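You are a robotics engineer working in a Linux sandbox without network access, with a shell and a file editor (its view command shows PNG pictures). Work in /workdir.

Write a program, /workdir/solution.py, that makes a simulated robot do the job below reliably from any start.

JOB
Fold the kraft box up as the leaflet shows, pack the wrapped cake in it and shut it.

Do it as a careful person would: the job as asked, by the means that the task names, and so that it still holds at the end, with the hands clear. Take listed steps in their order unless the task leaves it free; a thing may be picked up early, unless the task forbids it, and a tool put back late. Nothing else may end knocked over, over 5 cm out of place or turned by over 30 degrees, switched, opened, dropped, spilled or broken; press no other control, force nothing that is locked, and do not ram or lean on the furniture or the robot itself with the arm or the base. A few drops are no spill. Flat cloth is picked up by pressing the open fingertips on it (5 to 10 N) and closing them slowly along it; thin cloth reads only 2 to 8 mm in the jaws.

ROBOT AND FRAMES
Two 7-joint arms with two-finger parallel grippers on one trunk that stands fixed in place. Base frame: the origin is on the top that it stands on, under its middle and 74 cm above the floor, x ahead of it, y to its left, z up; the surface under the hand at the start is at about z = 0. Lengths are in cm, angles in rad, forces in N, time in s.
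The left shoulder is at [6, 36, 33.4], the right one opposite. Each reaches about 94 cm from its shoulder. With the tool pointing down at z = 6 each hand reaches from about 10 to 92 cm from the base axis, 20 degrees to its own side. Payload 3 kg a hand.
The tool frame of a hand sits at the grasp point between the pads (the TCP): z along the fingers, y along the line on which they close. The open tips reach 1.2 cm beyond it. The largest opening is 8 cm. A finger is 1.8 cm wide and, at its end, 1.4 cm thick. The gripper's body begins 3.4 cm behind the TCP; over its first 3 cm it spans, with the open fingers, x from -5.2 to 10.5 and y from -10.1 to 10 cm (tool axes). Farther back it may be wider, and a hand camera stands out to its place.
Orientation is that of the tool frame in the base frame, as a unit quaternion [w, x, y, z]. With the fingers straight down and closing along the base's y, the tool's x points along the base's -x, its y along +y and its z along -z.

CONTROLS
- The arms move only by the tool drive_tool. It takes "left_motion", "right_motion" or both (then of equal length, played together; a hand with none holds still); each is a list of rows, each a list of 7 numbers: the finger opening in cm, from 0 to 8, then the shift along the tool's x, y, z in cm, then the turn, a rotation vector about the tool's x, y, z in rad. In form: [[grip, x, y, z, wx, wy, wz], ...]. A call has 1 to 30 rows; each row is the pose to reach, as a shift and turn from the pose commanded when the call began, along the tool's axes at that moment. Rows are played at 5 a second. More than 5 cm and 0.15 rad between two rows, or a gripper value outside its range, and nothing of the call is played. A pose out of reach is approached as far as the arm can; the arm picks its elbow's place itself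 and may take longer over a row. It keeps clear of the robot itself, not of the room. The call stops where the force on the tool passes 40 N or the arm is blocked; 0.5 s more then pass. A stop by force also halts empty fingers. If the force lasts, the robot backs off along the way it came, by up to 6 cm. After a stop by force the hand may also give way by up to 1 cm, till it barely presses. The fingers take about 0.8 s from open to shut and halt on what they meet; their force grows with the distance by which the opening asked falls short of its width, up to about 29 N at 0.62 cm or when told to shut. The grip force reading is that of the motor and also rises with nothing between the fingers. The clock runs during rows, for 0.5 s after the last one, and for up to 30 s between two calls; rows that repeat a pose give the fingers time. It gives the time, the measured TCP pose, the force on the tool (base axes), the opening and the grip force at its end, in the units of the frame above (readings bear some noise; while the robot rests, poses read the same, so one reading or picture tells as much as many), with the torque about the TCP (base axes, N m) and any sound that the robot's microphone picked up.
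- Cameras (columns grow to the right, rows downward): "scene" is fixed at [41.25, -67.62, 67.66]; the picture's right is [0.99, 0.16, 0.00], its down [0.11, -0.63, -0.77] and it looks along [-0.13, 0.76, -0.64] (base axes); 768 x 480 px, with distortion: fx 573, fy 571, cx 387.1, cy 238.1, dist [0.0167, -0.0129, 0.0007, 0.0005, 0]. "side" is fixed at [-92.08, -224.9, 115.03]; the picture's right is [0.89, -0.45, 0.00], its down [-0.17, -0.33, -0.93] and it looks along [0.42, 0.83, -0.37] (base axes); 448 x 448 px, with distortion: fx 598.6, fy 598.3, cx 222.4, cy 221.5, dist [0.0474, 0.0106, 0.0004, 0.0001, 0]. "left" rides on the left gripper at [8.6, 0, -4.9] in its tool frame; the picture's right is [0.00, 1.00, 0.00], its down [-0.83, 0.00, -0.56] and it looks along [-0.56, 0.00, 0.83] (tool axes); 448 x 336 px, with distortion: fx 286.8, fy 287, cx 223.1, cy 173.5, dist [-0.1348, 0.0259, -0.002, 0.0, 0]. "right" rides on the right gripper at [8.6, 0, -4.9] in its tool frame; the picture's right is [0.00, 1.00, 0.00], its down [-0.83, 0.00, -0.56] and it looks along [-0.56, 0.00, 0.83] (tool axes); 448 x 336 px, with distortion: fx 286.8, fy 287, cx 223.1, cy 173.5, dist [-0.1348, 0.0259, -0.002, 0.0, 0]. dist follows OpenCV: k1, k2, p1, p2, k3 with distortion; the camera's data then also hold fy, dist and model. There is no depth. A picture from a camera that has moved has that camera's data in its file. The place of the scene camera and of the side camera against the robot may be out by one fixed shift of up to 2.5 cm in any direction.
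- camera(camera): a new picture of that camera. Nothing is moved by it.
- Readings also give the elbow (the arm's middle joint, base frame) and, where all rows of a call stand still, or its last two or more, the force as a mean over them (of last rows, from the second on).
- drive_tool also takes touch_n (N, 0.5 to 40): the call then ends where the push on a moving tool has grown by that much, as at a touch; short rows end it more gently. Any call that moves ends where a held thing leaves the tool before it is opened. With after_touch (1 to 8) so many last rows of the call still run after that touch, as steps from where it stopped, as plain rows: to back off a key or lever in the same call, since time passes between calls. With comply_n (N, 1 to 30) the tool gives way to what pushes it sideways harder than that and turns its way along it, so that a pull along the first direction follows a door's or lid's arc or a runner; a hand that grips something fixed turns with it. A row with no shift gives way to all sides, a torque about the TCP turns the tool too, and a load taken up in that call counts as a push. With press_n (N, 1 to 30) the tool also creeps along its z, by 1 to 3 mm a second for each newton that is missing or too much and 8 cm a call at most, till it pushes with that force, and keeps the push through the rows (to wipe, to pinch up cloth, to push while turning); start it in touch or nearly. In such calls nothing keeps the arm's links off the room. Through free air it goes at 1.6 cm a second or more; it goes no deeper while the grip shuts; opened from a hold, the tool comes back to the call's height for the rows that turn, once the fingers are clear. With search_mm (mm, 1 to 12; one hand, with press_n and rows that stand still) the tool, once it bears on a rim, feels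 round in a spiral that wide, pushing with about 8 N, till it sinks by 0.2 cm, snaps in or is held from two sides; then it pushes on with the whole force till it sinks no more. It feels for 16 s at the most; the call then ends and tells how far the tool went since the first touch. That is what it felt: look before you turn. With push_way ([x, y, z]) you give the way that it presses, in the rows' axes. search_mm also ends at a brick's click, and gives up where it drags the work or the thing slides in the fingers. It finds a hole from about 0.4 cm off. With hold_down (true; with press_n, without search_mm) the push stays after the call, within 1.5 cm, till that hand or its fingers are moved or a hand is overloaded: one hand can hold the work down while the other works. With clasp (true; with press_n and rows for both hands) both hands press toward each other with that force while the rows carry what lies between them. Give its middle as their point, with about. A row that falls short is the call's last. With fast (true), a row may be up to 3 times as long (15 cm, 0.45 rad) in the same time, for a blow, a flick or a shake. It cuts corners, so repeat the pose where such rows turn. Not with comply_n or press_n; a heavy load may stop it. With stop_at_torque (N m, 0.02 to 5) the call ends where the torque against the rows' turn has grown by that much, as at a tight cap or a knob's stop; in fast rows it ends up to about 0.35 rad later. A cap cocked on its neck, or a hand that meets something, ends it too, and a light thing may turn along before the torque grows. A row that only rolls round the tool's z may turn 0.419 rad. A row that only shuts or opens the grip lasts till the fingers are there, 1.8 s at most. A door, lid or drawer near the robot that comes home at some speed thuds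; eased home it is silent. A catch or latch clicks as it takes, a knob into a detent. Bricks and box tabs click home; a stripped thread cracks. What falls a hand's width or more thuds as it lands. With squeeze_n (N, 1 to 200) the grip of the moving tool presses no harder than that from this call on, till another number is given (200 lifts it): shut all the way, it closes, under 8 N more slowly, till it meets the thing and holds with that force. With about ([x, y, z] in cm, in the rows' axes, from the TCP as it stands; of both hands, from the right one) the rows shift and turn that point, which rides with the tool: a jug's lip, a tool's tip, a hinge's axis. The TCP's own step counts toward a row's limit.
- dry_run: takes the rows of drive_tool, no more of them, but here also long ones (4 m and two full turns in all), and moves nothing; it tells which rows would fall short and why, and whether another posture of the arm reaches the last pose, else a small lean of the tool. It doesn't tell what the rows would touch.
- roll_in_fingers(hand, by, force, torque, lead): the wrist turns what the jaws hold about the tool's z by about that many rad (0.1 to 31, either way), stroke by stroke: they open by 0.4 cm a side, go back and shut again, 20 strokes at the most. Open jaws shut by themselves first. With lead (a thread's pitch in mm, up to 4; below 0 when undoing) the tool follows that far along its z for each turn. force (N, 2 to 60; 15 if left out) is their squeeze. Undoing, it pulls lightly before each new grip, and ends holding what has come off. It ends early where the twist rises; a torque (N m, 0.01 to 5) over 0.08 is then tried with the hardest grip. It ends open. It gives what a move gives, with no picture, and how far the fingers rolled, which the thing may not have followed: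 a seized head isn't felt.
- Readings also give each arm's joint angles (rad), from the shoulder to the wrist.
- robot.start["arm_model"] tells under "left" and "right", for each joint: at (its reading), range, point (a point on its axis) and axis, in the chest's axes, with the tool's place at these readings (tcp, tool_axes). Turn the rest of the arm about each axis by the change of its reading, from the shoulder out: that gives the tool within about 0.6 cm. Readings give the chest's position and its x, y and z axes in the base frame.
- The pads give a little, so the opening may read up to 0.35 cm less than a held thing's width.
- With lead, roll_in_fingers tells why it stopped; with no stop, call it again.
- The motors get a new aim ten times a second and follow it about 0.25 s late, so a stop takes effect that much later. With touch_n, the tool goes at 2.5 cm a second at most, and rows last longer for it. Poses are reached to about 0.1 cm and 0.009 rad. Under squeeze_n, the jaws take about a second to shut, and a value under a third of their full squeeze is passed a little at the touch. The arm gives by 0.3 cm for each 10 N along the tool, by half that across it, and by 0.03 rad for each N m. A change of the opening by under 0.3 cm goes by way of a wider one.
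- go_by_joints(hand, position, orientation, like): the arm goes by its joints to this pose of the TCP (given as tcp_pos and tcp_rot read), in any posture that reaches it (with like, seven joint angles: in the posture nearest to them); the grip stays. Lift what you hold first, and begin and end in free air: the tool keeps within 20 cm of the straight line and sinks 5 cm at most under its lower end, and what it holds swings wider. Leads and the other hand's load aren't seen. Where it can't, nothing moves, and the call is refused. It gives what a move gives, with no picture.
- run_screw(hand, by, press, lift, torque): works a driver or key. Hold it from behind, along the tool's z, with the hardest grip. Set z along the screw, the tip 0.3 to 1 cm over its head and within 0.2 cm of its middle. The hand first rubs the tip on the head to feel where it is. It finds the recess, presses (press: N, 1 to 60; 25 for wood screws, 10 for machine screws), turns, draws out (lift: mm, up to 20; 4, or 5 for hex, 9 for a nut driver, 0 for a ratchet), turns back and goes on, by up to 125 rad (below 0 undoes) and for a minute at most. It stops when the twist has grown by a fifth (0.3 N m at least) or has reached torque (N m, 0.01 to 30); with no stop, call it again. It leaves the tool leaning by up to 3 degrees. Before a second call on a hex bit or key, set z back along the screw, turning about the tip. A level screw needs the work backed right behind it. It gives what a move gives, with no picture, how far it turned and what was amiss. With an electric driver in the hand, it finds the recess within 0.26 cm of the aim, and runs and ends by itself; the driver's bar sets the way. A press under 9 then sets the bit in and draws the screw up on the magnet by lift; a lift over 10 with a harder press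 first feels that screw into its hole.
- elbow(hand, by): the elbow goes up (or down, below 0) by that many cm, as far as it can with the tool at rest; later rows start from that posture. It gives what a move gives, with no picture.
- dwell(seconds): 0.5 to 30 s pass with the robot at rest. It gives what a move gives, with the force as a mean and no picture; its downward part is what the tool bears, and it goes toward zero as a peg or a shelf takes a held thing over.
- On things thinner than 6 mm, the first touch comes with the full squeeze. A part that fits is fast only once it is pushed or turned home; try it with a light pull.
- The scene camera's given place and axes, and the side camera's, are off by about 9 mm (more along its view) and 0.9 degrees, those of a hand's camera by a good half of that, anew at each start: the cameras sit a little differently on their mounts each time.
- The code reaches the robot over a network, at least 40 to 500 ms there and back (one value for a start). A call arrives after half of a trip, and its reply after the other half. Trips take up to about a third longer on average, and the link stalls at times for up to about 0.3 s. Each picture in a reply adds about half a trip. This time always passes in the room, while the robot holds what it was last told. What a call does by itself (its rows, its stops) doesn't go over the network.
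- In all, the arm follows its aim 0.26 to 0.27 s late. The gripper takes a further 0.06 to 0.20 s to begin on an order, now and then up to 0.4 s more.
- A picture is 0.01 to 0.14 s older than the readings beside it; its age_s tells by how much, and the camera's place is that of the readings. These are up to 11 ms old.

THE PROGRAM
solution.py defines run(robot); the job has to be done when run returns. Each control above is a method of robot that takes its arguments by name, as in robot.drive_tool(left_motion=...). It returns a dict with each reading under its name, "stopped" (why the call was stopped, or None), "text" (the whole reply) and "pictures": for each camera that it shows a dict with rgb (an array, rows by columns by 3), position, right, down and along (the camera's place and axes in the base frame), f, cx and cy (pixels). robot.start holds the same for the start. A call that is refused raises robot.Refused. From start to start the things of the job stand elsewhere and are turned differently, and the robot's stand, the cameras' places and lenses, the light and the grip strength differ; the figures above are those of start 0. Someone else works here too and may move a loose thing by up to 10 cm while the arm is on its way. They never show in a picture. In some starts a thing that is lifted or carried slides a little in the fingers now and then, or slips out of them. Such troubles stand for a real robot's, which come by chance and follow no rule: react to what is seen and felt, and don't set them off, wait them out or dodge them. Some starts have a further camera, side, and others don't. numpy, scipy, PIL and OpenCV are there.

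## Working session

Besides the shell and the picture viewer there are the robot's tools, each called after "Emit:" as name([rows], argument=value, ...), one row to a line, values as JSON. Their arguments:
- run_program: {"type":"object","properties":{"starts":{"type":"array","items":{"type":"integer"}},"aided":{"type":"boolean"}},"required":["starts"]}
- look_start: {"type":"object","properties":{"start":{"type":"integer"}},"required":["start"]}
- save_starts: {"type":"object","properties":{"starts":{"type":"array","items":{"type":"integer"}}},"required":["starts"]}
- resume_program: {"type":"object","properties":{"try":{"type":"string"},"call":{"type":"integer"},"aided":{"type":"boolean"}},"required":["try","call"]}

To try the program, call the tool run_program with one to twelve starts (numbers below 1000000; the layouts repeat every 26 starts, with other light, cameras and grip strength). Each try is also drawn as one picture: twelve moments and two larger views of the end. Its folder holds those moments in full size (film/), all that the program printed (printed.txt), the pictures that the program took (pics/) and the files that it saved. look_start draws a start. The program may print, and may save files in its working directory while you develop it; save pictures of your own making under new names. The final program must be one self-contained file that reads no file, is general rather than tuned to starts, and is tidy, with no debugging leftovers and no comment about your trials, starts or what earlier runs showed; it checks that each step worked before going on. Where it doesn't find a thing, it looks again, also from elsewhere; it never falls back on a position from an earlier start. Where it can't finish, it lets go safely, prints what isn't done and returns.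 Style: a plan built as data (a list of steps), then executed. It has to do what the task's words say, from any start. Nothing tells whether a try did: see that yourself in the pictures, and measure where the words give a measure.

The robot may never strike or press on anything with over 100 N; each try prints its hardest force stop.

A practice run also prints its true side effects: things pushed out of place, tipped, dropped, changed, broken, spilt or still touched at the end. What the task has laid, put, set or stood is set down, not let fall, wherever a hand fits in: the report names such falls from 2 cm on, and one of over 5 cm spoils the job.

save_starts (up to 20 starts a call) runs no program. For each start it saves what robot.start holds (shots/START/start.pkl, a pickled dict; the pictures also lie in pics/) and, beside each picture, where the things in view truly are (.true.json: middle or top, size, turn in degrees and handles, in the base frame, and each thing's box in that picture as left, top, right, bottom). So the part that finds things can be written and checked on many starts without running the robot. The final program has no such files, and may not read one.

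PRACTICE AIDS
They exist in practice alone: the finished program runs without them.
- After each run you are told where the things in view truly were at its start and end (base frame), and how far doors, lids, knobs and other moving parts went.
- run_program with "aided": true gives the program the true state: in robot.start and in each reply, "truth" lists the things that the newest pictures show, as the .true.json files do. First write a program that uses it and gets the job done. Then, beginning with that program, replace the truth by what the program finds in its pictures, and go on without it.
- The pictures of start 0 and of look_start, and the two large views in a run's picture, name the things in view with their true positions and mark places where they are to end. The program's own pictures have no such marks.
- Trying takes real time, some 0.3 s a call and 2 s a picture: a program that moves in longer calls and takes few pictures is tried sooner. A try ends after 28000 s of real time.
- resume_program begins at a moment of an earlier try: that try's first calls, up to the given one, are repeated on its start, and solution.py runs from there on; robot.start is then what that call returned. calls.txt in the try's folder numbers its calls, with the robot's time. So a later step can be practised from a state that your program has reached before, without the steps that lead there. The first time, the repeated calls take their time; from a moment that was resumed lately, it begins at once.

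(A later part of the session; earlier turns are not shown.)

```bash
cd /workdir && sed -n 262,392p src/g_run.py; cat src/b_arm.py
```

```text
    def tray_moved(self, places):
        """Look at the tray if a shift of it could get in the way of work at the places."""
        DEBUG.tag = 'tray'
        before = self.room.things['tray'][0]
        if block_gap(placed(places, card_points(self.state)), before, TRAY).min() < 18:
            with suppress(Blocked):
                self.spot_cake(self.look(self.free_hands(), placed(before, ring(12, 15, 0)), (36, 50, 65)), before)
        return norm((self.room.things['tray'][0] - before)[:2]) > 2

    # ---- holding and sliding the box

    def press(self, hand, way, force, stay=True):
        self.rig.go({hand: [shifted(way, 0.7 * UP)]})
        self.rig.resync(hand)
        self.rig.play({hand: [shifted(way, -0.4 * UP)]}, step=0.2, touch_n=4)
        self.bear(hand, force, stay, 1)

    def bear(self, hand, force, stay=True, rows=8):
        down = (self.rig.aim[hand][1].T @ -UP).tolist()
        self.rig.play({hand: [self.rig.aim[hand]] * rows}, press_n=force, push_way=down, hold_down=stay)
        self.rig.resync(hand)

    def take(self, hand, grasp):
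        """Press on the flat blank, or pinch a flap: softly at first, then set it upright and squeeze."""
        self.attempt = hand, grasp
        wide = 0 if grasp in PRESSES else 3 if grasp[0] == 'front' and 'cake' in self.state else 5
        first = press_way(*grasp) if grasp in PRESSES else pinch_path(self.state, grasp)[0]
        self.approach(hand, backed(first, 7, wide))
        if grasp in PRESSES:
            self.held, self.anchor = (hand, grasp), self.place
            return self.press(hand, self.world(first), 7, stay=False)
        first, *path = map(self.world, pinch_path(self.state, grasp))
        self.rig.go({hand: [shifted(first, 0, wide)]}, touch_n=12)
        self.rig.go({hand: [first]}, squeeze_n=4)
        DEBUG.state(self, 'take1', hand)
        self.check_grip(hand, 'the flap')
        self.held, self.anchor = (hand, grasp), self.place
        self.rig.go({hand: path}, step=1)
        self.rig.settle(hand, path[-1])
        self.rig.go({hand: path[-1:]}, squeeze_n=200)
        DEBUG.state(self, 'take3', hand)
        self.check_grip(hand, 'the flap')

    def release(self):
        """Lean a pinched flap back to where it rests, and draw the hand off."""
        if self.held:
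            (hand, grasp), self.held = self.held, None
            if grasp not in PRESSES:
                path = [self.world(way, self.anchor) for way in pinch_path(self.state, grasp)[:0:-1]]
                self.rig.go({hand: path + [shifted(path[-1], 0, 2 if 'cake' in self.state else 4)] * 3}, squeeze_n=200)
            self.rig.go({hand: [backed(self.rig.aim[hand], 7)]})

    def slide(self, hand, grasp, places):
        """Take the box if it is not held like that yet, and lead it through the places."""
        if self.held and self.held != (hand, grasp):
            self.release()
            self.find_box()
            if apart(self.place, places[0]) > 4:
                return False
        if not self.held or len(places) > 1:
            self.park(OTHER[hand])
        if not self.held:
            self.take(hand, grasp)
        way = grasp_way(self.state, grasp)
        if grasp in PRESSES and len(places) > 1:
            way = shifted(way, (self.rig.aim[hand][0][2] - way[0][2]) * UP)
            path = [self.world(way, self.anchor + 1.15 * (place - places[0])) for place in places[1:]]
            self.place = places[-1]
            self.rig.go({hand: path}, step=0.8, press_n=7, push_way=(path[0][1].T @ -UP).tolist())
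            self.rig.resync(hand)
            self.release()
            return False
        for k in range(1, len(places), 8):
            part = places[k - 1:k + 8]
            if 'cake' in self.state:  # more slowly, or the cake slides about
                part = ndimage.zoom(part, (3, 1), order=1, mode='nearest')
            self.rig.go({hand: [self.world(way, place) for place in part[1:]]})
            self.check_grip(hand, 'the flap')
            self.place = self.anchor = part[-1]
            self.rig.mend_posture(hand)
        DEBUG.state(self, 'slid')
        return True

    def arrange(self, build, choices, favoured=SIDE):
        """Slide the box to where a variant of a fold can be done, and take the hold that it needs."""
        for n in range(9):
            routes = Routes(self.room, self.place, self.state, self.held, self.shunned)
            job, worker, legs, spare = choose(routes, variants(build, self.state, *choices), 1 + n * n / 2, favoured)
            DEBUG.log('==', worker, job['choice'], 'spare %.1f' % spare, [(g, (p[-1] * [1, 1, 57.3]).round()) for g, p in legs])
            if n == 0 and self.tray_moved(np.concatenate([self.place[None], *(places for _, places in legs)])):
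                continue
            hold = (OTHER[worker], job['grasp']) if job['grasp'] else None
            legs = [(grasp, places) for grasp, places in legs if len(places) > 1]
            if legs or self.held != hold:
                arrived = all(self.slide(*grasp, places) for grasp, places in legs)
                if arrived and hold:
                    self.slide(*hold, self.place[None])
                else:
                    self.release()
                self.find_box()
            job = next(iter(variants(build, self.state, *zip(job['choice']))), None)
            here = self.place[None]
            if job and self.held == hold:
                room = self.room.fold_room(here, self.room.card_room(here, card_points(*job['states'])), job, worker, self.state)
                room = np.minimum(room, self.room.rehearse(here, job, worker, self.state))
                DEBUG.log('   room here %.1f' % room[0])
                if room[0] > max(SCANT, min(spare, 1.6) - 0.6 - 0.2 * n):
                    if hold:
                        self.rig.mend_posture(hold[0])
                    else:
                        self.park(*SIDE)
                    return job, worker
        raise Failed('the box could not be brought to a place with room')

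    # ---- the cake

    def cake_way(self, grip, place, opening):
        return shifted(self.world(cake_grip(*grip), place), self.floor(place) * UP, opening)

    def pick_cake(self, spare, hand, grip):
        DEBUG.log('pick %.1f' % spare, hand, grip, headroom(self.card(), self.cake[None]))
        if spare < SCANT or not self.in_box(self.cake) and headroom(self.card(), self.cake[None]) < 0:
            raise Failed('there is no room to pick the cake up')
        wide, lift = (6.8, 9) if self.in_box(self.cake) else (8, 4)
        self.park(OTHER[hand])
        self.travel(hand, backed(self.cake_way(grip, self.cake, wide), 7))
        DEBUG.tag = 'cake glance'
        agreement, place = fit_cake([self.snap(hand)], self.cake, self.floor(self.cake))
        DEBUG.cake(place, agreement)
        if agreement < 0.25 or apart(place, self.cake) > 2:


# ---------------------------------------------------------------- the arms

HAND = np.array(
    [(0, 0, 0, 1.6), (0, 0, -2.6, 2.4)]
    + [(0, y, z, 3.0) for y in (-7.4, -3.7, 0, 3.7, 7.4) for z in (-6.2, -9)] + [(0, y, -11.6, 3.0) for y in (-6.2, 6.2)]
    + [(-3.6, 0, -6.6, 2.4), (5, 0, -8, 1.9), (7.4, 0, -7.3, 1.9), (9.7, 0, -6.6, 2.1)]
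    + [(0, 0, -14, 4.6), (0, 0, -18, 4.6), (0, 0, -22, 4.9), (0, 0, -25, 5.5)])
RADII = np.r_[HAND[:, 3], 4.8, 5.4, 6.2, 5.6, 5.2, 6.5, 6.5, 6.5, 7, 6.5, 6.5]
SWAY = np.r_[0.5 + 0 * HAND[:, 3], 0.5, 0.5, 0.5, 0.6, 0.7, 1, 1, 1.2, 1.2, 1, 0.7]
LOWEST, HIGHEST = vec(-2.8, -1.65, -2.8, 0.75, -2.75, -0.5, -3.54), vec(2.8, 1.65, 2.8, 3.03, 2.75, 3, 1.97)
LEVER, ARM_LEVER = vec(10, 10, 10, 30, 10, 15, 15), vec(55, 55, 35, 45, 25, 25, 11)
LINKS = np.array([(0, 0, 0), (0, 0, 0), (0, 0, 31.6), (8.25, 0, 0), (-8.25, 0, 38.4), (0, 0, 0), (-8.8, 0, 10.7)])


def shoulder(hand):
    return vec(6, 36 * SIDE[hand], 33.4)


def cover(hand, p, R, elbow, wrist, fore, y6):
    """Centres of the spheres that cover an arm; fore runs along the forearm and y6 along the wrist's hinge."""
    S, mid, bulge = shoulder(hand), wrist - 22 * fore, -SIDE[hand] * y6
    links = [(p - 20.7 * R[..., 2] + wrist) / 2, wrist, *(wrist + (8 - k / 12) * bulge - k * fore for k in (0, 6, 12)),
             mid, (2 * mid + elbow) / 3, (mid + 2 * elbow) / 3, elbow, (2 * elbow + S) / 3, (elbow + 2 * S) / 3]
    return np.concatenate([p[..., None, :] + HAND[:, :3] @ np.swapaxes(R, -1, -2), np.stack(links, -2)], -2)


def linked(hand, q):
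    """Tool poses for rows of joint angles, and each joint's place, frame and axis."""
    p, R, joints = shoulder(hand), np.eye(3), []
    for i, link in enumerate(LINKS):
        axis = EV if i % 2 else -SIDE[hand] * UP
        p, R = p + R @ link, R @ turn(q[:, i:i + 1] * axis)
        joints.append((p, R, R @ axis))
    return p + 10 * R[..., 2], R, joints


def forward(hand, q):
    """Tool poses and covering spheres for rows of joint angles."""
    p, R, joints = linked(hand, q)
    return p, R, cover(hand, p, R, joints[3][0], joints[4][0], joints[4][1][..., 2], joints[4][1][..., 1])


def follow(hand, q, p, R):
    """Rows of joint angles after the tool has been driven to poses close by: the arm takes the least change of its joints."""
    for _ in range(2):
        at, axes, joints = linked(hand, q)
        J = np.stack([np.c_[np.cross(axis, at - point) / 100, axis] for point, _, axis in joints], -1)
        miss = np.c_[(p - at) / 100, rotvec(R @ np.swapaxes(axes, 1, 2))]
        q = q + dot(np.swapaxes(J, 1, 2), np.linalg.solve(J @ np.swapaxes(J, 1, 2) + 1e-5 * np.eye(6), miss[..., None]).swapaxes(1, 2))[..., 0]
    return q


def spun(v, axis, angle):
    along = dot(v, axis) * axis
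    return along + np.cos(angle) * (v - along) + np.sin(angle) * np.cross(axis, v)


def spare_reach(q):
    """How far joint angles are from the ends of their ranges, roughly in cm at the tool."""
    return np.minimum((q - LOWEST) * LEVER, (HIGHEST - q) * LEVER).min(-1)


def posture(hand, p, R):
    """The elbow-up posture for tool poses: joint angles, spare reach, spheres."""
    s, S, x, z = SIDE[hand], shoulder(hand), R[..., 0], R[..., 2]
    a, b = np.hypot(31.6, 8.25), np.hypot(38.4, 8.25)
    lead_a, lead_b = np.arctan2(8.25, 31.6), np.arctan2(8.25, 38.4)
    flange = p - 20.7 * z
    offset = ahead = unit(np.cross(z, np.cross(UP, flange - S)))
    aside = np.cross(ahead, z)
    for last in (False, False, False, True):
        wrist = flange - 8.8 * offset
        d = wrist - S
        out, D = unit(d * [1, 1, 0]), np.clip(norm(d, axis=-1, keepdims=True), 8, 71.5)
        q2 = np.arctan2(dot(d, out), d[..., 2:]) - np.arccos((a * a + D * D - b * b) / (2 * a * D)) - lead_a
        q4 = np.pi + lead_a + lead_b - np.arccos((a * a + b * b - D * D) / (2 * a * b))
        fore = out * np.sin(q2 + q4) + UP * np.cos(q2 + q4)
        if not last:
            u, v = dot(fore, ahead), dot(fore, aside)
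            offset = unit(v * aside + ahead * (u + (0.3 - np.minimum(u, 0)) * np.maximum(1 - (v / 0.4) ** 2, 0)))
    line, y6 = unit(d), np.cross(offset, z)
    level = dot(fore, line) * dot(line, y6)
    u, v = dot(fore, y6) - level, dot(np.cross(line, fore), y6)
    share = -level / np.maximum(np.hypot(u, v), 1e-9)
    swing = np.arctan2(v, u) - np.copysign(np.arccos(np.clip(share, -1, 1)), v)
    fore, y4, upper, bent = (spun(w, line, swing) for w in (
        fore, np.cross(UP, out), *(out * np.sin(k) + UP * np.cos(k) for k in (q2, q2 + lead_a))))
    y2 = unit(np.cross(UP, upper + 1e-6 * out))
    y2 = y2 * np.copysign(1, dot(y2, y4))
    q = np.concatenate([
        s * np.arctan2(y2[..., :1], y2[..., 1:2]), np.arctan2(dot(upper, np.cross(y2, UP)), upper[..., 2:]),
        -s * np.arctan2(dot(y4, np.cross(upper, y2)), dot(y4, y2)), q4,
        -s * np.arctan2(dot(y6, np.cross(fore, y4)), dot(y6, y4)), np.arctan2(dot(fore, offset), dot(fore, z)),
        wrap(-s * np.arctan2(dot(x, y6), -dot(x, offset)) + 0.785) - 0.785], -1)
    spare = np.minimum.reduce([spare_reach(q), 10 * (1 - abs(swing[..., 0])), 20 * (0.97 - abs(share[..., 0]))])
    return q, spare, cover(hand, p, R, S + a * bent, wrist, fore, y6)


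def arm_gap(P, Q, radii=RADII):
    """Least gap between two arms' spheres."""
    d = (P * P).sum(-1)[..., :, None] + (Q * Q).sum(-1)[..., None, :] - 2 * P @ np.swapaxes(Q, -1, -2)
    return (np.sqrt(np.maximum(d, 0)) - radii[:, None] - radii).min((-1, -2))


def body_gap(P, own=0):
    """Distance of points to the robot's mast and columns; an arm, on side own, is kept further off their feet."""
    def post(back, front, side, top, radius):
        return np.sqrt((x - np.clip(x, back, front)) ** 2 + (y - side) ** 2 + np.maximum(z - top, 0) ** 2) - radius

    x, y, z = P[..., 0], P[..., 1], P[..., 2]
    d = np.minimum(post(-8, -0.5, 0, 6.4, 5.6), post(3.2 - 0.4 * z, 0.75 - 0.14 * z, 0, z, np.interp(z, [10, 32], [3.3, 1.1])))
    for s in (1, -1):
        d = np.minimum(d, post(-1, 6, 36 * s, 12, 11.3 if own else 9.3))
        if s != own:
            r = np.hypot(x - 6, y - 36 * s)
            d = np.minimum(d, np.minimum(np.maximum(r - 7.5, z - 33), np.hypot(r, z - 33.4) - 14.8))
    return d


def block_gap(P, place, size, sloped=False):
    """Distance of points to a block on the table; a sloped one leans back along its y."""
    X = (P - place * [1, 1, 0]) @ yawed(place[2])
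    u, v, w = abs(X[..., 0]) - size[0] / 2, abs(X[..., 1]) - size[1] / 2, X[..., 2] - size[2]
    d = np.sqrt(np.maximum(u, 0) ** 2 + np.maximum(v, 0) ** 2 + np.maximum(w, 0) ** 2)
    d = d + np.minimum(np.maximum(np.maximum(u, v), w), 0)
    return np.maximum(d, 0.46 * X[..., 2] - 0.89 * (X[..., 1] + size[1] / 2)) if sloped else d
```

```bash
cd /workdir && cat src/d_plan.py
```

```text
# ---------------------------------------------------------------- where and how to work

AMPLE, SCANT = 2.2, -0.5
SHELF_DEPTH, SHELF_HEIGHT, TABLE_END = 24, 74, 69
NUDGES = np.array([(0, 0, 0), (0, -1.3, 0), (0.7, -0.5, 0.02), (-0.7, -0.5, -0.02), (0, 0.5, 0)])
NO_CARD = cKDTree(-99 * UP[None])


def park_way(hand):
    return vec(32, 48 * SIDE[hand], 36), tool(-UP, -EU), 8


def grasps_in(state):
    """The ways to hold the box: by an upright flap that a hand can get at, else by pressing on it."""
    found = []
    for flap, ways in PINCHES.items():
        if state.get(flap, 0) > 35:
            points = card_points(state)
            found += [(flap, *way) for way in ways if hand_gap(pinch_path(state, (flap, *way))[0], points) > 0]
    return found or PRESSES


def can_slide(state, grasp):
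    """The loaded box is too heavy to be led by its lid."""
    return grasp[0] == 'front' or 'cake' not in state


def key_frames(moves, first):
    """The pairs of hand poses that a fold passes through, the most different first; a parked hand is left out."""
    now, frames = dict(first), []
    for _, paths, _ in moves:
        for ways in zip(*paths.values()):
            now.update(zip(paths, ways))
            frames.append(dict(now))
    marks = np.array([[np.r_[f[r][0], 12 * f[r][1].ravel()] if r in f else np.full(12, 99.0) for r in ('work', 'hold')]
                      for f in frames])
    chosen, far = [], norm(marks - marks[0], axis=-1).max(-1) % 200 + 1e3
    while far.max() > 2.5:
        chosen.append(far.argmax())
        far = np.minimum(far, norm(marks - marks[chosen[-1]], axis=-1).max(-1))
    return [frames[i] for i in chosen]


class Room:
    """What stands about on the table, and how much room that leaves to the card and the arms (cm)."""

    def __init__(self, low=(-44, -66), high=(58, 66), edges=None, things=()):
        """low, high: the walls; edges: the table's along x, once it has been seen; things: name -> (place, size)."""
        self.low, self.high, self.edges, self.things = vec(*low), vec(*high), edges, dict(things)
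        self.parked = {h: posture(h, *park_way(h)[:2])[2] for h in SIDE}

    def without_cake(self):
        return Room(self.low, self.high, self.edges, {k: v for k, v in self.things.items() if k != 'cake'})

    def things_gap(self, P):
        """Distance of points to the walls, a shelf along them and the things; an unseen table may bear tall things anywhere."""
        x, y = (np.minimum(P[..., i] - self.low[i], self.high[i] - P[..., i]) for i in (0, 1))
        d = np.minimum(np.minimum(x, y), np.maximum(x - SHELF_DEPTH, SHELF_HEIGHT - P[..., 2]))
        for name, (place, size) in self.things.items():
            d = np.minimum(d, block_gap(P, place, size, sloped=name == 'leaflet'))
        return d if self.edges else np.minimum(d, P[..., 2] - LEAFLET[2])

    def on_table(self, places, points):
        x, y, _ = np.moveaxis(placed(places, points), -1, 0)
        return np.minimum.reduce([x - self.edges[0], self.edges[1] - x, TABLE_END - abs(y)]).min(-1)

    def card_room(self, places, points):
        room = np.empty(len(places))
        for i in range(0, len(places), 2000):
            P = placed(places[i:i + 2000], points)
            room[i:i + 2000] = np.minimum(self.things_gap(P).min(-1), body_gap(P[:, points[:, 2] > 0.5]).min(-1, initial=99) + 0.5)
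        return 0.6 + 0.8 * room

    def clearance(self, hand, S):
        """Distance of an arm's spheres to the robot's body and the things."""
        return (np.minimum(body_gap(S, SIDE[hand]), self.things_gap(S)) - RADII)[..., :-2].min(-1)

    def arm_room(self, hand, p, R):
        q, spare, S = posture(hand, p, R)
        return np.minimum(spare, self.clearance(hand, S)), S, q

    def frame_room(self, places, ways):
        """Room for hands whose waypoints are given in the box frame; a hand without one is parked."""
        room, spheres = np.full(len(places), np.inf), dict(self.parked)
        for hand, (p, R, _) in ways.items():
            mine, spheres[hand], _ = self.arm_room(hand, *posed(places, p, R))
            room = np.minimum(room, mine)
        live = room > -1
        left, right = (S[live] if S.ndim == 3 else S for S in spheres.values())
        room[live] = np.minimum(room[live], arm_gap(left, right, RADII + SWAY))
        return room

    def entry_room(self, places, state, hand, grasp):
        """Room for a hand on its way into a grasp."""
        first = press_way(*grasp) if grasp in PRESSES else pinch_path(state, grasp)[0]
        return np.minimum(*(self.arm_room(hand, *posed(places, *way[:2]))[0] for way in (first, backed(first, 7))))

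    def exit_room(self, places, state):
        """Room for the best of the grasps by which the box could be moved on."""
        return np.max([np.minimum(self.frame_room(places, {hand: grasp_way(state, grasp)}),
                                  self.entry_room(places, state, hand, grasp))
                       for hand, grasp in product(SIDE, grasps_in(state)) if can_slide(state, grasp)], 0)

    def fold_room(self, places, room, job, worker, state, least=SCANT):
        """Room for a fold at each place; room is what the card alone has there."""
        hands = {'work': worker, 'hold': OTHER[worker]}
        room = np.minimum.reduce([room, self.on_table(places, job['ground']),
                                  *(-self.on_table(places, point[None]) for point in job['void'])])
        for frame in key_frames(job['moves'], {'hold': grasp_way(state, job['grasp'])} if job['grasp'] else {}):
            live = np.flatnonzero(room > least)
            if len(live):
                ways = {hands[role]: way for role, way in frame.items()}
                room[live] = np.minimum(room[live], self.frame_room(places[live], ways))
        return room

    def rehearse(self, places, job, worker, state):
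        """Room for a fold at each place, in the postures that the arms come into as they follow their tools."""
        hands, room = {'work': worker, 'hold': OTHER[worker]}, np.full(len(places), np.inf)
        at, q, spheres = {}, {}, dict(self.parked)
        first = [move('enter', hold=grasp_way(state, job['grasp']))] if job['grasp'] else []
        for kind, paths, _ in first + job['moves']:
            for ways in zip(*paths.values()):
                for hand, way in zip(map(hands.get, paths), ways):
                    if kind in ('enter', 'travel'):
                        q[hand] = posture(hand, *posed(places, *way[:2]))[0]
                    else:
                        for p, R, _ in between(at[hand], way, strides(at[hand], way, 4, 0.2)):
                            q[hand] = follow(hand, q[hand], *posed(places, p, R))
                    at[hand], spheres[hand] = way, forward(hand, q[hand])[2]
                    room = np.minimum.reduce([room, spare_reach(q[hand]), self.clearance(hand, spheres[hand])])
                room = np.minimum(room, arm_gap(*spheres.values(), RADII + SWAY))
        return room

    def steady_room(self, places, job, worker, state):
        """The rehearsed room at each place; less where a small error in the place would cost much of it."""
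        near = places[:, None] + NUDGES @ np.swapaxes(yawed(places[:, 2]), 1, 2)
        room = self.rehearse(near.reshape(-1, 3), job, worker, state).reshape(len(places), -1)
        return (room + 1.4 * NUDGES.any(1)).min(1)

    def cake_access(self, places, points):
        """Room that the card leaves to a hand that is to pick the cake up."""
        if 'cake' not in self.things:
            return np.inf
        cake, P = self.things['cake'][0], placed(places, points)
        grip = best_grip(self.without_cake(), NO_CARD, cake, SIDE, True)[2]
        beside = cKDTree(placed(cake, hand_bodies(cake_ways(grip)))).query(P, distance_upper_bound=8)[0].min(-1) - 4
        return np.minimum(beside, 0.4 * (norm((P - cake)[..., :2], axis=-1).min(-1) - 9))


def shortfall(room):
    return np.maximum(AMPLE - room, 0) ** 2


class Routes:
    """The cheapest ways to slide the card from its place to any other, with changes of grasp."""

    def __init__(self, room, place, state, held, shunned=()):
        """held: the present grasp; shunned: grasps and folds that have failed."""
        self.room, self.state, self.shunned, self.flat = room, state, shunned, grasps_in(state) == PRESSES
        self.points = card_points(state)
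        self.grasps = list(product(SIDE, grasps_in(state)))
        self.least = min(0.3, self.card_room(place[None])[0] - 0.7)
        steps = np.arange(-4, 41, 2.0) + place[0] % 2, np.arange(-31, 31, 2.0) + (place[1] + 1) % 2
        grid = np.stack(np.meshgrid(*steps, place[2] + rad(np.arange(0, 10 if self.flat else 360, 10)), indexing='ij'), -1)
        self.places = grid.reshape(-1, 3)
        self.start = np.argmin(norm(self.places - place, axis=1))
        self.places[self.start] = place
        n, card = len(self.places), self.card_room(self.places)
        live = np.flatnonzero(card > self.least)
        index = np.arange(n).reshape(grid.shape[:3])
        a = np.r_[index[1:].ravel(), index[:, 1:].ravel(), index.ravel()]
        b = np.r_[index[:-1].ravel(), index[:, :-1].ravel(), np.roll(index, 1, 2).ravel()]
        rows, columns, costs = [], [], []
        for k, grasp in enumerate(self.grasps, 1):
            arm = np.full(n, -np.inf)
            arm[live] = self.grasp_room(self.places[live], grasp)
            good, cost = arm > 0.3, 0.2 + 0.1 * shortfall(np.maximum(np.minimum(arm, card), -5))
            link, takes = good[a] & good[b] & can_slide(state, grasp[1]), np.flatnonzero(good)
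            takes = takes[room.entry_room(self.places[takes], state, *grasp) > 0]
            rows += [k * n + a[link], takes]
            columns += [k * n + b[link], k * n + takes]
            costs += [(cost[a] + cost[b])[link] / 2, 3 + 5 * cost[takes] + 15 * shunned.count(grasp)]
        first = self.start + (n * self.layer(held) if held in self.grasps else 0)
        graph = sparse.csr_matrix((np.hstack([9, *costs]), (np.hstack([first, *rows]), np.hstack([self.start, *columns]))),
                                  shape=(n * (len(self.grasps) + 1),) * 2)
        cost, self.before = dijkstra(graph, False, first, return_predecessors=True)
        self.cost = cost.reshape(-1, n)

    def card_room(self, places):
        ground = np.pad(rect(-3, 3, -3, 9 if self.flat else 3), ((0, 0), (0, 1)))
        return np.minimum(self.room.card_room(places, self.points), self.room.on_table(places, ground))

    def grasp_room(self, places, grasp):
        way = grasp_way(self.state, grasp[1])
        room = self.room.frame_room(places, {grasp[0]: way})
        return np.minimum(room, self.room.on_table(places, way[0][None]) - 4) if self.flat else room

    def layer(self, grasp):
        return 1 + self.grasps.index(grasp) if grasp else 0

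    def legs(self, goal, grasp):
        """The way to a place as a list of (grasp, places), with needless corners cut."""
        n, nodes = len(self.places), [self.layer(grasp) * len(self.places) + goal]
        while self.before[nodes[-1]] >= 0:
            nodes.append(self.before[nodes[-1]])
        return [(self.grasps[k - 1], self.straightened(self.grasps[k - 1], self.places[[i % n for i in run]]))
                for k, run in groupby(nodes[::-1], lambda i: i // n) if k]

    def straightened(self, grasp, places):
        def room(P):
            return np.minimum(self.card_room(P), self.grasp_room(P, grasp))

        places[:, 2] = np.unwrap(places[:, 2])
        had, path, i = np.minimum(room(places), AMPLE), [places[:1]], 0
        while i < len(places) - 1:
            for j in range(len(places) - 1, i, -1):
                line = np.linspace(places[i], places[j], 2 + int(norm((places[j] - places[i]) * [1, 1, 16]) / 1.5))[1:]
                if j == i + 1 or room(line).min() > had[i:j + 1].min() - 0.2:
                    break
            path.append(line)
            i = j
        return np.concatenate(path)


def choose(routes, jobs, reluctance=1, favoured=SIDE):
    """The variant of a fold, the working hand and the place that leave most room for least sliding about."""
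    def price(live, spare):
        return np.where(spare > SCANT, effort[live] + 6 * shortfall(spare), np.inf)

    best, room, cards = (np.inf,), routes.room, {}
    reached = np.flatnonzero(np.isfinite(routes.cost).any(0))
    places = routes.places[reached]
    for job, worker in product(jobs, SIDE):
        key, grasp = repr(job['states']), (OTHER[worker], job['grasp']) if job['grasp'] else None
        if grasp and grasp not in routes.grasps:
            continue
        if key not in cards:
            cards[key] = room.card_room(places, card_points(*job['states']))
            if 'cake' in job['after'] or routes.flat:
                cards[key] = np.minimum(cards[key], room.exit_room(places, {**routes.state, **job['after']}) - 1)
            if 'cake' in job['after']:
                cards[key] = np.minimum(cards[key], room.cake_access(places, routes.points))
        effort = reluctance * (routes.cost[routes.layer(grasp), reached] + 60 * (worker not in favoured))
        effort += 15 * routes.shunned.count((worker, job['choice']))
        live = np.flatnonzero(price(..., cards[key]) < best[0])
        if not len(live):
            continue
        spare = room.fold_room(places[live], cards[key][live], job, worker, routes.state)
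        cost = price(live, spare)
        few = np.argsort(cost)[:min(60, (cost < best[0]).sum())]
        if len(few):
            live, spare = live[few], np.minimum(spare[few], room.steady_room(places[live[few]], job, worker, routes.state))
            cost = price(live, spare)
            if cost.min() < best[0]:
                best = cost.min(), job, worker, grasp, reached[live[cost.argmin()]], spare[cost.argmin()]
    if len(best) == 1:
        raise Failed('there is no place with room for it')
    _, job, worker, grasp, goal, spare = best
    return job, worker, routes.legs(goal, grasp), spare


def detours(hand, ends, count, random):
    """Postures to pass through between two others: drawn back or up from either, and high over the way between."""
    share = np.r_[np.arange(count) % 2, random.random(count)][:, None]
    p, R, _ = forward(hand, ends[0] + share * (ends[1] - ends[0]))
    up = random.random((count, 1))
    p[:count] += random.uniform(2, 15, (count, 1)) * (up * UP - (1 - up) * R[:count, :, 2]) + random.normal(0, 1.5, (count, 3))
    p[count:] += random.normal(0, 10, (count, 3)) + 10 * UP
    R[count::2] = yawed(random.uniform(-np.pi, np.pi, len(R[count::2]))) @ tool(-UP, EU)
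    q = np.r_[posture(hand, p, R)[0], ends[np.arange(count) % 2] + random.normal(0, 0.25, (count, 7))]
    return q[spare_reach(q) > 0]


def clear_way(hand, ends, gaps, random, direct=True):
    """Postures from one end to the other, joined by straight runs in joint space that keep clear of everything.

    gaps(q) gives the arm's distance to each kind of obstacle; close to an end it may be as small as it is there."""
    def free(q):
        far = norm((q[:, None] - ends) * ARM_LEVER, axis=-1, keepdims=True)
        return (gaps(q) > np.minimum(want, (had - 0.2 + slope * far).min(1))).all(-1)

    had = gaps(ends)
    for want, slope, count in ((4, 0.2, 20), (2.5, 0.15, 30), (2, 0.1, 50), (1.2, 0.05, 80), (0.6, 0.02, 120)):
        stops = detours(hand, ends, count, random)
        nodes, checked = np.r_[ends, stops[free(stops)]], set()
        lengths = norm((nodes[:, None] - nodes) * ARM_LEVER, axis=-1) + 20
        lengths[0, 1] = lengths[1, 0] = lengths[0, 1] * direct
        for _ in range(5 * count):
            before, path = dijkstra(lengths, indices=1, return_predecessors=True)[1], [0]
            while before[path[-1]] >= 0:
                path.append(before[path[-1]])
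            if len(path) == 1:
                break
            for i, j in zip(path, path[1:]):
                if (i, j) not in checked and not free(np.linspace(nodes[i], nodes[j], int(lengths[i, j] / 2))).all():
                    lengths[i, j] = lengths[j, i] = 0
                    break
                checked.add((i, j))
            else:
                return nodes[path]
    raise Blocked('there is no clear way for an arm')


def doorstep(hand, q, gaps):
    """A posture with more room about it than q, from which the tool can be driven straight to where it is at q."""
    p, R, _ = forward(hand, q[None])
    ways = unit(np.array([way for way in product((-1, 0, 1), repeat=3) if any(way)]))
    Q, free, least, best = np.tile(q, (len(ways), 1)), True, np.minimum(gaps(q[None]), 2) - 0.2, (-np.inf, q)
    for distance in range(2, 13, 2):
        Q = follow(hand, Q, p + distance * ways, R)
        room, miss = gaps(Q), norm(forward(hand, Q)[0] - p - distance * ways, axis=1)
        free &= (room > least).all(1) & (spare_reach(Q) > 0) & (miss < 0.2)
        worth = np.where(free, np.minimum(room.min(1), 5) - 0.1 * distance, -np.inf)
        if worth.max() > best[0]:
            best = worth.max(), Q[worth.argmax()]
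    return best[1]


def hops(hand, a, b):
    """Postures that cut a run in joint space into hops that take the tool little off the straight line."""
    p = forward(hand, np.linspace(a, b, 9))[0]
    if norm(p - np.linspace(p[0], p[-1], 9), axis=1).max() < 12 and p[:, 2].min() > p[[0, -1], 2].min() - 3.5:
        return [b]
    return hops(hand, a, (a + b) / 2) + hops(hand, (a + b) / 2, b)


def headroom(card, places):
    """How far the card keeps off the space above the cake and the fingers beside it, at each of the cake's places."""
    return cKDTree(card.data[:, :2]).query(placed(places, ring(6, 6.3, 0))[..., :2])[0].min(-1) - 1.5


def cake_ways(grip):
    """The poses of a hand on its way to a grip, in the cake's frame; after a skew grip the cake is turned square to the jaws."""
    first, skew = cake_grip(*grip), vec(0, 0, rad(grip[3]))
    turned = [(*posed(skew, p, R), opening) for p, R, opening in (first, cake_grip(*grip[:3]))]
    return [first, backed(first, 3.5), backed(first, 7), *turned * bool(grip[3])]


def hand_bodies(ways):
    return np.concatenate([p + HAND[2:, :3] @ R.T for p, R, _ in ways])


def cake_room(room, card, hand, places, grip):
    """Room for a hand that has a grip on the cake, at each of the cake's places."""
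    ways = cake_ways(grip)
    body, radii = hand_bodies(ways), np.tile(HAND[2:, 3], len(ways))
    near = np.minimum(card.query(placed(places, body))[0], body[:, 2] + 0.5) - radii
    return np.minimum.reduce([near.min(-1), *(room.frame_room(places, {hand: way}) for way in ways[:1] + ways[2:])])


def best_grip(room, card, place, hands, slanted):
    """The grip that picks the cake up with most room; a slanted one will do only to shift it."""
    grips = product((0, 2, -2, 3.5, -3.5), BOTH, range(-36, 37, 6), (0, 12, -12, 20, -20)) if slanted else product([0], BOTH, [0], [0])
    options = []
    for hand, grip in product(hands, list(grips)):
        spare = cake_room(room, card, hand, place[None], grip)[0]
        options.append((6 * shortfall(spare) + grip[0] ** 2 / 3 + abs(grip[2]) / 20 + abs(grip[3]) / 4, spare, hand, grip))
    return min(options)[1:]


def resting_place(room, card, place, first, grip, second):
    """A free place on the way to the box where the first hand can set the cake down from a slanted grip, and a hand,
    preferably the second, can take it upright."""
    steps = np.arange(-30, 61, 2.5), np.arange(-80, 81, 2.5), place[2] + rad(np.arange(-180, 180, 20))
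    places = np.stack(np.meshgrid(*steps), -1).reshape(-1, 3)
    rim = np.pad(around(rect(-4.2, 4.2, -6.3, 6.3), 4.2), ((0, 0), (0, 1)), constant_values=1)
    places = places[room.on_table(places, rim) > 2]
    P = placed(places, rim)
    free = np.minimum(np.minimum(room.things_gap(P), body_gap(P) - 2).min(-1), headroom(card, places))
    places, free = places[free > 1], free[free > 1]
    free = np.minimum(free, cake_room(room, card, first, places, (*grip[:3], 0)))
    spare = np.array([np.minimum(free, np.maximum(*(cake_room(room, card, hand, places, (0, flip, 0, 0)) for flip in BOTH)) - 1)
                      for hand in (second, OTHER[second])])
    if spare.max(initial=-1) < 0:
        return None
    behind = (places[:, 0] < 4) * np.where(abs(places[:, 1]) < 36, 250, 150)
    way = norm((places - place) * [1, 1, 8], axis=1) + 0.6 * card.query(places * [1, 1, 0])[0] + behind
    return places[np.argmin((6 * shortfall(spare) + [[0], [10]]).min(0) + 0.1 * way)]
```

```bash
cd /workdir && cat q69.py; grep -n "def map_room" -A48 src/f_see.py; sed -n 296,359p src/c_ops.py; cat vb.py
```

```text
import glob,re
out={}
for d in sorted(glob.glob('runs/0[67]*_start*/log.txt')):
    s=int(d.split('start')[1].split('/')[0])
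    m=re.search(r'^room \[ *(\S+) +(\S+)\] \[ *(\S+) +(\S+)\]',open(d).read(),re.M)
    if m and int(d[5:8])>=66: out.setdefault(s%26,[]).append(tuple(int(float(x)) for x in m.groups()))
for k in sorted(out): print(k,out[k])
267:def map_room(views, card):
268-    """The room as the pictures show it, or None where a thing is missing; card: points of the blank."""
269-    leaflet, sure = search(views, LEAFLET_PATTERN, vec(10, 0, 0), (60, 48, np.pi), (3, 3, rad(10)))
270-    tray = find_tray(views, vec(15, 0, 0), (33, 84), 0.3)
271-    DEBUG.log('   map_room leaflet %.2f' % sure)
272-    if sure < 0.25 or tray is None:
273-        return None
274-    xs, ys, behind = np.arange(-60, 81.0), np.arange(-110, 111.0), np.sign(leaflet[0])
275-    ground = np.dstack([*np.meshgrid(xs, ys, indexing='ij'), np.zeros((len(xs), len(ys)))])
276-    shades = np.array([view.at(view.shade(), ground) for view in views])
277-    plain = np.where(abs(shades - 0.2) < 0.55, shades, np.nan)
278-    rise = np.convolve(median(plain[:, :, 45:-45].swapaxes(0, 1)), behind * vec(-1, -1, -1, 0, 1, 1, 1), 'same')
279-    front = xs[np.argmax(np.where((behind * xs < -2) & (behind * xs > -45), rise, -9))]
280-    back = behind * (behind * placed(leaflet, ring(*LEAFLET[:2] / 2, 0))[:, 0]).max()
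281-    strip = (xs > min(front, back) + 2) & (xs < max(front, back))
282-    wall = median(shades[:, strip].transpose(2, 0, 1)) < -0.25
283-    left, right = (min(abs(ys[wall & (s * ys > 60)]), default=110) - 2 for s in BOTH)
284-    things = {'leaflet': (leaflet, LEAFLET), 'tray': (tray, TRAY), 'cake': (tray, CAKE + TRAY_FLOOR * UP)}
285-    odd = strip[:, None] & (abs(ys) < np.where(ys > 0, left, right)) & (np.fmin.reduce(shades) > 0.6) & (cKDTree(card).query(ground)[0] > 5)
286-    odd &= (block_gap(ground, tray, TRAY) > 2) & (block_gap(ground, leaflet, LEAFLET) > 4)
287-    odd = ndimage.binary_dilation(ndimage.binary_opening(odd, iterations=2), np.ones((5, 5)))
288-    for k, (rows, columns) in enumerate(ndimage.find_objects(ndimage.label(odd)[0])):
289-        x, y = xs[rows], ys[columns]
290-        things[k] = vec(x.mean(), y.mean(), 0), vec(len(x) - 2, len(y) - 2, 2.5)
291-    low, high = sorted([back, -85 * behind])
292-    return Room((low, -right), (high, left), sorted([front, back]), things)
293-
294-
295-def median(rows):
296-    """The median of what is known in each row; 0 where nothing is."""
297-    return np.array([np.median(known) if len(known := row[np.isfinite(row)]) else 0 for row in rows])
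    return vec(0, along, CAKE_GRIP), yawed(rad(askew)) @ tool(-UP, flip * EV) @ turn(rad(lean) * EV), 8


def lower_cake(state, flip):
    """Set the cake down in the middle of the box."""
    grip = vec(0, 0.1, CARD + CAKE_GRIP), tool(-UP, flip * EU), 0
    moves = [move('travel', work=shifted(grip, 9.5 * UP)), move('set down', work=shifted(grip, 0, 6.6)),
             move('go', work=shifted(grip, 11 * UP, 6.6))]
    if not state.get('cake'):
        return fold(moves, [state], {'cake': 1})


def shut_lid(state, flip):
    """Swing the lid up by its tuck flap; then ride it down between the jaws, which bend the flap in behind the front wall."""
    def out(angle):
        return vec(0, cos(angle), sin(angle))

    def on_lid(pitch, from_end):
        return vec(0, HALF_V, 0.1) + WALL * out(85) + (LID - from_end) * out(pitch) + 0.1 * out(pitch - 90)

    def on_tuck(pitch, bend, r, off=0.0):
        return on_lid(pitch, 0) - 0.1 * out(pitch - 90) + r * out(pitch + bend) + (0.1 + off) * out(pitch + bend - 90)

    def shove(pitch, bend, r, lean):
        off = FINGER_Y / 2 * abs(sin(pitch + bend + lean))
        return jaws_at(EV, flip, on_tuck(pitch, bend, r, off), -4 - FINGER_Y / 2, lean, 8)

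    def ride(pitch, bend, from_end, r):
        return astride(EV, flip, on_tuck(pitch, bend, r), on_lid(pitch, from_end))

    def push(pitch, from_end, lean):
        return jaws_at(EV, flip, on_lid(pitch, from_end), 4, lean, 8)

    def gently(*ways):
        return move('feel', dict(force=12, step=0.7), work=list(ways))

    swing = [shove(p, np.clip(state['tuck'], 57, 85) + p / 10, np.interp(p, [0, 70, 106], [3.6, 3.8, 4.6]), max(25, 40 - p / 3))
             for p in range(2, 107, 13)]
    behind = shifted(swing[0], 2.5 * EV)
    moves = [
        move('enter', work=backed(behind, 7)),
        move('go', work=behind),
        move('go', dict(step=0.35), work=swing),
        gently(*(ride(*k) for k in ((114, 70, 3.4, 5.2), (120, 82, 4.2, 5.3), (125, 96, 4.6, 5.3), (129, 109, 4.8, 5.3)))),
        pause(3),
        gently(*(ride(pitch, 109, 4.8, 5.3) for pitch in (135, 141, 146))),
        gently(ride(153, 107, 5.5, 4.1)),
        gently(*(push(*k) for k in ((158, 6, -6), (165, 5.5, 0), (172, 4, 0)))),
        move('touch', dict(force=6), work=push(184, 3, 0)),
        pause(8),
        move('go', work=shifted(push(180, 3, 0), 9 * UP))]
    after = {'lid': 95, 'tuck': 85}
    if state['back'] + state['lid'] < 170:
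        states = [state, {**state, 'lid': 5}, {**state, **after}]
        return fold(moves, states, after, mishaps=[*({'lid': angle} for angle in (-40, 0, 35, 65)), after])


def above_table(job):
    ways = [way for _, paths, _ in job['moves'] for path in paths.values() for way in path]
    return len(job['void']) or min((p[2] + HAND[2:, :3] @ R[2] - HAND[2:, 3]).min() for p, R, _ in ways) > 0


def variants(build, state, *choices):
    return [dict(job, choice=c) for c in product(*choices) if (job := build(state, *c)) and above_table(job)]
import sys,time,glob,warnings
from vw import *
warnings.simplefilter('ignore')
exec(''.join(open(f).read() for f in sorted(glob.glob('src/[a-x]_*.py'))).replace('def run(robot)','def _run(robot)'))
np.set_printoptions(suppress=True,precision=2,linewidth=170)
def mkview(v,cams,edges=None):
    L=v['last']; arms={h:forward(h,np.array(L[h+'_joint angles'])[None])[2][0] for h in SIDE}
    fs=[finger_spheres(vec(*L[h+'_tcp_pos']),Rotation.from_quat(np.roll(L[h+'_tcp_rot'],-1)).as_matrix(),L[h+'_gripper_width']) for h in SIDE]
    w=View(cams[v['hand']],v['pic'],np.concatenate([blockers(arms,v["hand"]),*fs]),edges); w.v=v; return w
def undist(w):
    p=w.v['pic']; lens=np.array([[w.f,0,p['cx']],[0,p['fy'],p['cy']],[0,0,1]]); ideal=np.array([[w.f,0,MIDDLE[0]],[0,w.f,MIDDLE[1]],[0,0,1]])
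    im=cv2.remap(p['rgb'],*cv2.initUndistortRectifyMap(lens,vec(*p['dist']),None,ideal,CANVAS,cv2.CV_32FC1),cv2.INTER_LINEAR)
    m=np.isnan(w.burnt); im[m]=im[m]*[.6,.6,1]; return im
def draw(w,polys,col=(0,0,255),im=None,k=1):
    im=cv2.resize(undist(w),None,fx=k,fy=k,interpolation=cv2.INTER_CUBIC) if im is None else im
    for c in polys: cv2.polylines(im,[np.int32(np.clip((w.pixels(around(c,1))+.5)*k-.5,-1e4,1e4)*8)],True,col,1,cv2.LINE_AA,3)
    return im
def tplace(v):
    DEBUG.fresh=v['fresh']; return true_place(v['T'])
def pl(t): return vec(t['centre'][0],t['centre'][1],rad(t['yaw']))
D=vec(1,1,180/np.pi)
```

```bash
cd /workdir && python3 q69.py; grep -n "RADII\|SWAY" src/*.py | grep -v "^src/b_arm\|^src/d_plan" | cut -c1-190; grep -n "def blockers" -A12 src/f_see.py; grep -n "def viewpoints" -A16 src/f_see.py; cat q43.py; cat src/e_rig.py
```

```text
0 [(-85, -108, 71, 101), (-85, -108, 71, 100), (-85, -79, 71, 99), (-85, -108, 71, 100), (-85, -108, 71, 100)]
1 [(-85, -108, 72, 71), (-85, -108, 72, 71), (-85, -108, 72, 71)]
2 [(-44, -106, 85, 102), (-44, -106, 85, 74), (-43, -106, 85, 105), (-44, -105, 85, 102), (-43, -106, 85, 102), (-43, -106, 85, 72), (-44, -106, 85, 108)]
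3 [(-85, -78, 73, 101), (-85, -108, 73, 101), (-85, -78, 73, 100)]
4 [(-44, -106, 85, 108), (-44, -106, 85, 108), (-44, -106, 85, 108)]
5 [(-44, -77, 85, 108), (-43, -77, 85, 108), (-43, -76, 85, 108)]
6 [(-43, -66, 85, 108)]
7 [(-42, -106, 85, 103), (-42, -105, 85, 102), (-42, -105, 85, 102), (-43, -105, 85, 101), (-42, -106, 85, 103)]
8 [(-40, -61, 85, 108), (-40, -61, 85, 108)]
9 [(-85, -108, 73, 100), (-85, -108, 73, 100), (-85, -108, 73, 101)]
10 [(-52, -103, 85, 106), (-52, -107, 85, 108), (-51, -107, 85, 105), (-52, -105, 85, 108)]
11 [(-47, -105, 85, 99), (-47, -105, 85, 108), (-47, -105, 85, 73), (-49, -106, 85, 108)]
12 [(-39, -71, 85, 108), (-39, -71, 85, 108), (-40, -71, 85, 108), (-38, -71, 85, 108)]
13 [(-85, -108, 73, 71), (-85, -108, 72, 71)]
14 [(-85, -108, 65, 106)]
15 [(-38, -61, 85, 108), (-39, -61, 85, 108)]
16 [(-85, -108, 70, 101), (-85, -79, 70, 102), (-85, -79, 70, 101), (-85, -108, 70, 101), (-85, -77, 70, 101)]
17 [(-47, -106, 85, 108), (-46, -104, 85, 74), (-47, -105, 85, 108)]
18 [(-85, -108, 66, 102), (-85, -80, 66, 99)]
19 [(-42, -101, 85, 107), (-41, -102, 85, 108)]
20 [(-40, -71, 85, 108), (-40, -71, 85, 108), (-40, -71, 85, 108)]
21 [(-85, -108, 69, 100)]
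22 [(-46, -66, 85, 108), (-45, -66, 85, 108), (-46, -66, 85, 108)]
23 [(-42, -105, 85, 108)]
25 [(-43, -66, 85, 108), (-43, -66, 85, 108)]
src/f_see.py:22:    spheres = [np.c_[S, RADII][len(HAND) + 2 if name == hand else 0:] for name, S in arms.items()]
src/g_run.py:49:        (p, R, S), radii = forward(hand, q), RADII.copy()
src/g_run.py:100:            beside = arm_gap(S, arms[OTHER[hand]], RADII + SWAY) - 4 * bool(self.held)
src/g_run.py:101:            room = np.minimum.reduce([room, beside, (card.query(S)[0] - RADII).min(-1) - 1])
src/x_dev.py:26:        d=norm(A['left'][:,None]-A['right'],axis=-1)-RADII[:,None]-RADII; i,j=np.unravel_index(d.argmin(),d.shape); out='arms %.1f %d/%d'%(d.min(),i,j)
src/x_dev.py:28:            g=(body_gap(A[h],SIDE[h])-RADII)[:-2]; out+=' | %s body %.1f #%d at %s q %s'%(h[0],g.min(),g.argmin(),A[h][g.argmin()].round(),np.round(q[h],2))
20:def blockers(arms, hand):
21-    """The spheres of the robot that may come into the view of a hand's camera."""
22-    spheres = [np.c_[S, RADII][len(HAND) + 2 if name == hand else 0:] for name, S in arms.items()]
23-    return np.concatenate([BODY, *spheres])
24-
25-
26-def finger_spheres(p, R, opening):
27-    joints = np.array([(0, s * (opening / 2 + y), z) for s in BOTH for y, z in ((0.7, 0.4), (0.9, -0.7), (1.4, -1.9), (1.9, -3.2))])
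28-    return np.c_[p + joints @ R.T, np.full(len(joints), 1.35)]
29-
30-
31-def viewpoints(target, distances):
32-    """Tool poses that aim a hand's camera at a target from above."""
31:def viewpoints(target, distances):
32-    """Tool poses that aim a hand's camera at a target from above."""
33-    for yaw, tilt, distance in product(range(0, 360, 20), (-20, 0, 17, 32), distances):
34-        R = yawed(rad(yaw)) @ tool(-UP, EU) @ turn(rad(tilt) * EV)
35-        yield target - R @ (LENS_AT + distance * LENS @ vec(0, -0.1, 1)), R
36-
37-
38-def in_sight(p, R, points, spheres):
39-    """Which points a hand's camera sees from a tool pose."""
40-    eye = p + R @ LENS_AT
41-    x, y, z = ((points - eye) @ R @ LENS).T
42-    return (abs(x) < 0.8 * z) & (y > -0.6 * z) & (y < 0.35 * z) & ~hidden(eye, points, spheres)
43-
44-
45-# ---------------------------------------------------------------- finding things in pictures
46-
47-CANVAS = 500, 380
from vb import *
import pickle
def load(run,n):
    C=pickle.load(open(glob.glob('runs/%s*/ck.pkl'%run.replace(':','_start'))[0],'rb')); return C,pickle.loads(C[n])
def mkjob(run,n,last=None):
    C,(d,cams,clicks,aim,room,step,mid)=load(run,n)
    job=Job.__new__(Job); job.__dict__.update(d); job.room=Room(); room.pop('parked'); job.room.__dict__.update(room)
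    rig=Rig.__new__(Rig); rig.aim=aim; job.rig=rig
    V=[v for v in views(glob.glob('runs/%s*/views.pkl'%run.replace(':','_start'))[0]) if v['n']<=n]; rig.last=dict(V[-1]['last'])
    for h in SIDE:
        if norm(rig.reading(h,'tcp_pos')-aim[h][0])>0.5: rig.last[h+'_joint angles']=posture(h,*aim[h][:2])[0]
    return job,mid,C
if __name__=='__main__':
    C,_=load('070:89',589); print([ (k,pickle.loads(C[k])[-1]) for k in C if k>566])
    job,mid,C=mkjob('070:89',589); print(job.place*D,job.state,job.room.things)
    j=shut_lid(job.state,-1); way=job.world(j['moves'][0][1]['work'][0]); hand='left'
    goal,spare,S=posture(hand,*way[:2]); gaps=partial(job.gaps,hand,job.card())
    print(way[0],way[1][:,2],goal,spare,gaps(goal[None]),job.rig.reading(hand,'joint angles'),gaps(job.rig.reading(hand,'joint angles')[None]))
    ds=doorstep(hand,goal,gaps); print(ds,forward(hand,ds[None])[0],gaps(ds[None]))
    for e in (goal,ds):
        ends=np.array([job.rig.reading(hand,'joint angles'),e]); print(gaps(np.linspace(*ends,12)).round(1))
        try: print(clear_way(hand,ends,gaps,job.random))
        except Blocked: print('blocked')


# ---------------------------------------------------------------- driving the robot

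class Rig:
    """The robot's controls, with absolute waypoints in the base frame."""

    def __init__(self, robot):
        self.robot, self.last, self.clicks = robot, robot.start, 0
        self.aim = {hand: self.measured(hand) for hand in SIDE}

    def call(self, control, **arguments):
        try:
            reply = getattr(self.robot, control)(**arguments)
        except self.robot.Refused as refusal:
            DEBUG.log('   refused', control, str(refusal)[:200])
            raise Refused(str(refusal)) from None
        if 'left_tcp_pos' in reply:
            self.last = reply
        self.clicks += str(reply.get('heard', '')).count('click')
        DEBUG.reply(reply)
        return reply

    def reading(self, hand, name):
        return np.array(self.last[f'{hand}_{name}'], float)

    def measured(self, hand):
        R = Rotation.from_quat(np.roll(self.reading(hand, 'tcp_rot'), -1)).as_matrix()
        return self.reading(hand, 'tcp_pos'), R, float(np.clip(self.reading(hand, 'gripper_width'), 0, 8))

    def spheres(self, hand):
        return forward(hand, self.reading(hand, 'joint angles')[None])[2][0]

    def resync(self, hand):
        """Count further moves from where the hand really is."""
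        self.aim[hand] = *self.measured(hand)[:2], self.aim[hand][2]

    def play(self, paths, step=4.0, **options):
        """Move hands through waypoints; tells whether they came to the end."""
        rows, at = {hand: [] for hand in paths}, {hand: self.aim[hand] for hand in paths}
        for ways in zip(*paths.values()):
            count = max(strides(at[hand], way, step) for hand, way in zip(paths, ways))
            for hand, way in zip(paths, ways):
                rows[hand] += between(at[hand], way, count)
                at[hand] = way
        done = 0
        while done < len(rows[hand]):
            motions, part = {}, {hand: rows[hand][done:done + 30] for hand in paths}
            for hand in paths:
                p0, R0, _ = self.aim[hand]
                motions[hand + '_motion'] = [np.r_[np.clip(g, 0, 8), R0.T @ (p - p0), rotvec(R0.T @ R)].tolist()
                                             for p, R, g in part[hand]]
            reply = self.call('drive_tool', **motions, **options)
            self.aim.update({hand: part[hand][-1] for hand in paths})
            DEBUG.motion(self, motions, options)
            miss = max(norm(self.measured(hand)[0] - self.aim[hand][0]) for hand in paths)
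            if not reply['stopped'] and ('out of reach' not in reply['text'] or miss < 0.3):
                done += 30
                continue
            for hand in paths:
                self.resync(hand)
            slipped = re.search(r'row (\d+).*left the tool', reply['stopped'] or '')
            if not slipped:
                return False
            rest = {hand: rows[hand][done + int(slipped[1]) - 1:] for hand in paths}
            return self.play(rest, step, **options)
        return True

    def go(self, paths, **options):
        if not self.play(paths, **options):
            raise Failed('a hand was stopped on its way')

    def settle(self, hand, way):
        """Reach a waypoint in free air as exactly as the readings allow."""
        for _ in range(3):
            self.resync(hand)
            self.go({hand: [way, way]})
            miss = abs(self.measured(hand)[0] - way[0])
            if miss.max() < 0.05 and miss[2] < 0.025:
                break
        self.resync(hand)

    def jump(self, hand, q):
        """Go to a posture by the joints."""
        p, R, _ = forward(hand, q[None])
        reply = self.call('go_by_joints', hand=hand, position=p[0].tolist(), like=q.tolist(),
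                          orientation=np.roll(Rotation.from_matrix(R[0]).as_quat(), 1).tolist())
        self.resync(hand)
        if reply['stopped']:
            raise Failed('an arm was stopped on its way')

    def mend_posture(self, hand):
        """Bring the elbow back to where the plans take it to be, in steps that leave the tool in its place."""
        p, R, _ = self.aim[hand]
        (goal, spare, spheres), q = posture(hand, p, R), self.reading(hand, 'joint angles')
        bow = norm(forward(hand, np.array([q + goal]) / 2)[0] - p)
        if spare > 0 and bow < 5 and norm(spheres - self.spheres(hand), axis=1).max() > 2:
            DEBUG.log('   mend %.1f bow %.1f' % (norm(spheres - self.spheres(hand), axis=1).max(), bow), (goal - q).round(2))
            with suppress(Refused):
                for stop in follow(hand, np.linspace(q, goal, 2 + int(np.sqrt(bow / 0.35)))[1:], p, R):
                    self.jump(hand, stop)
```

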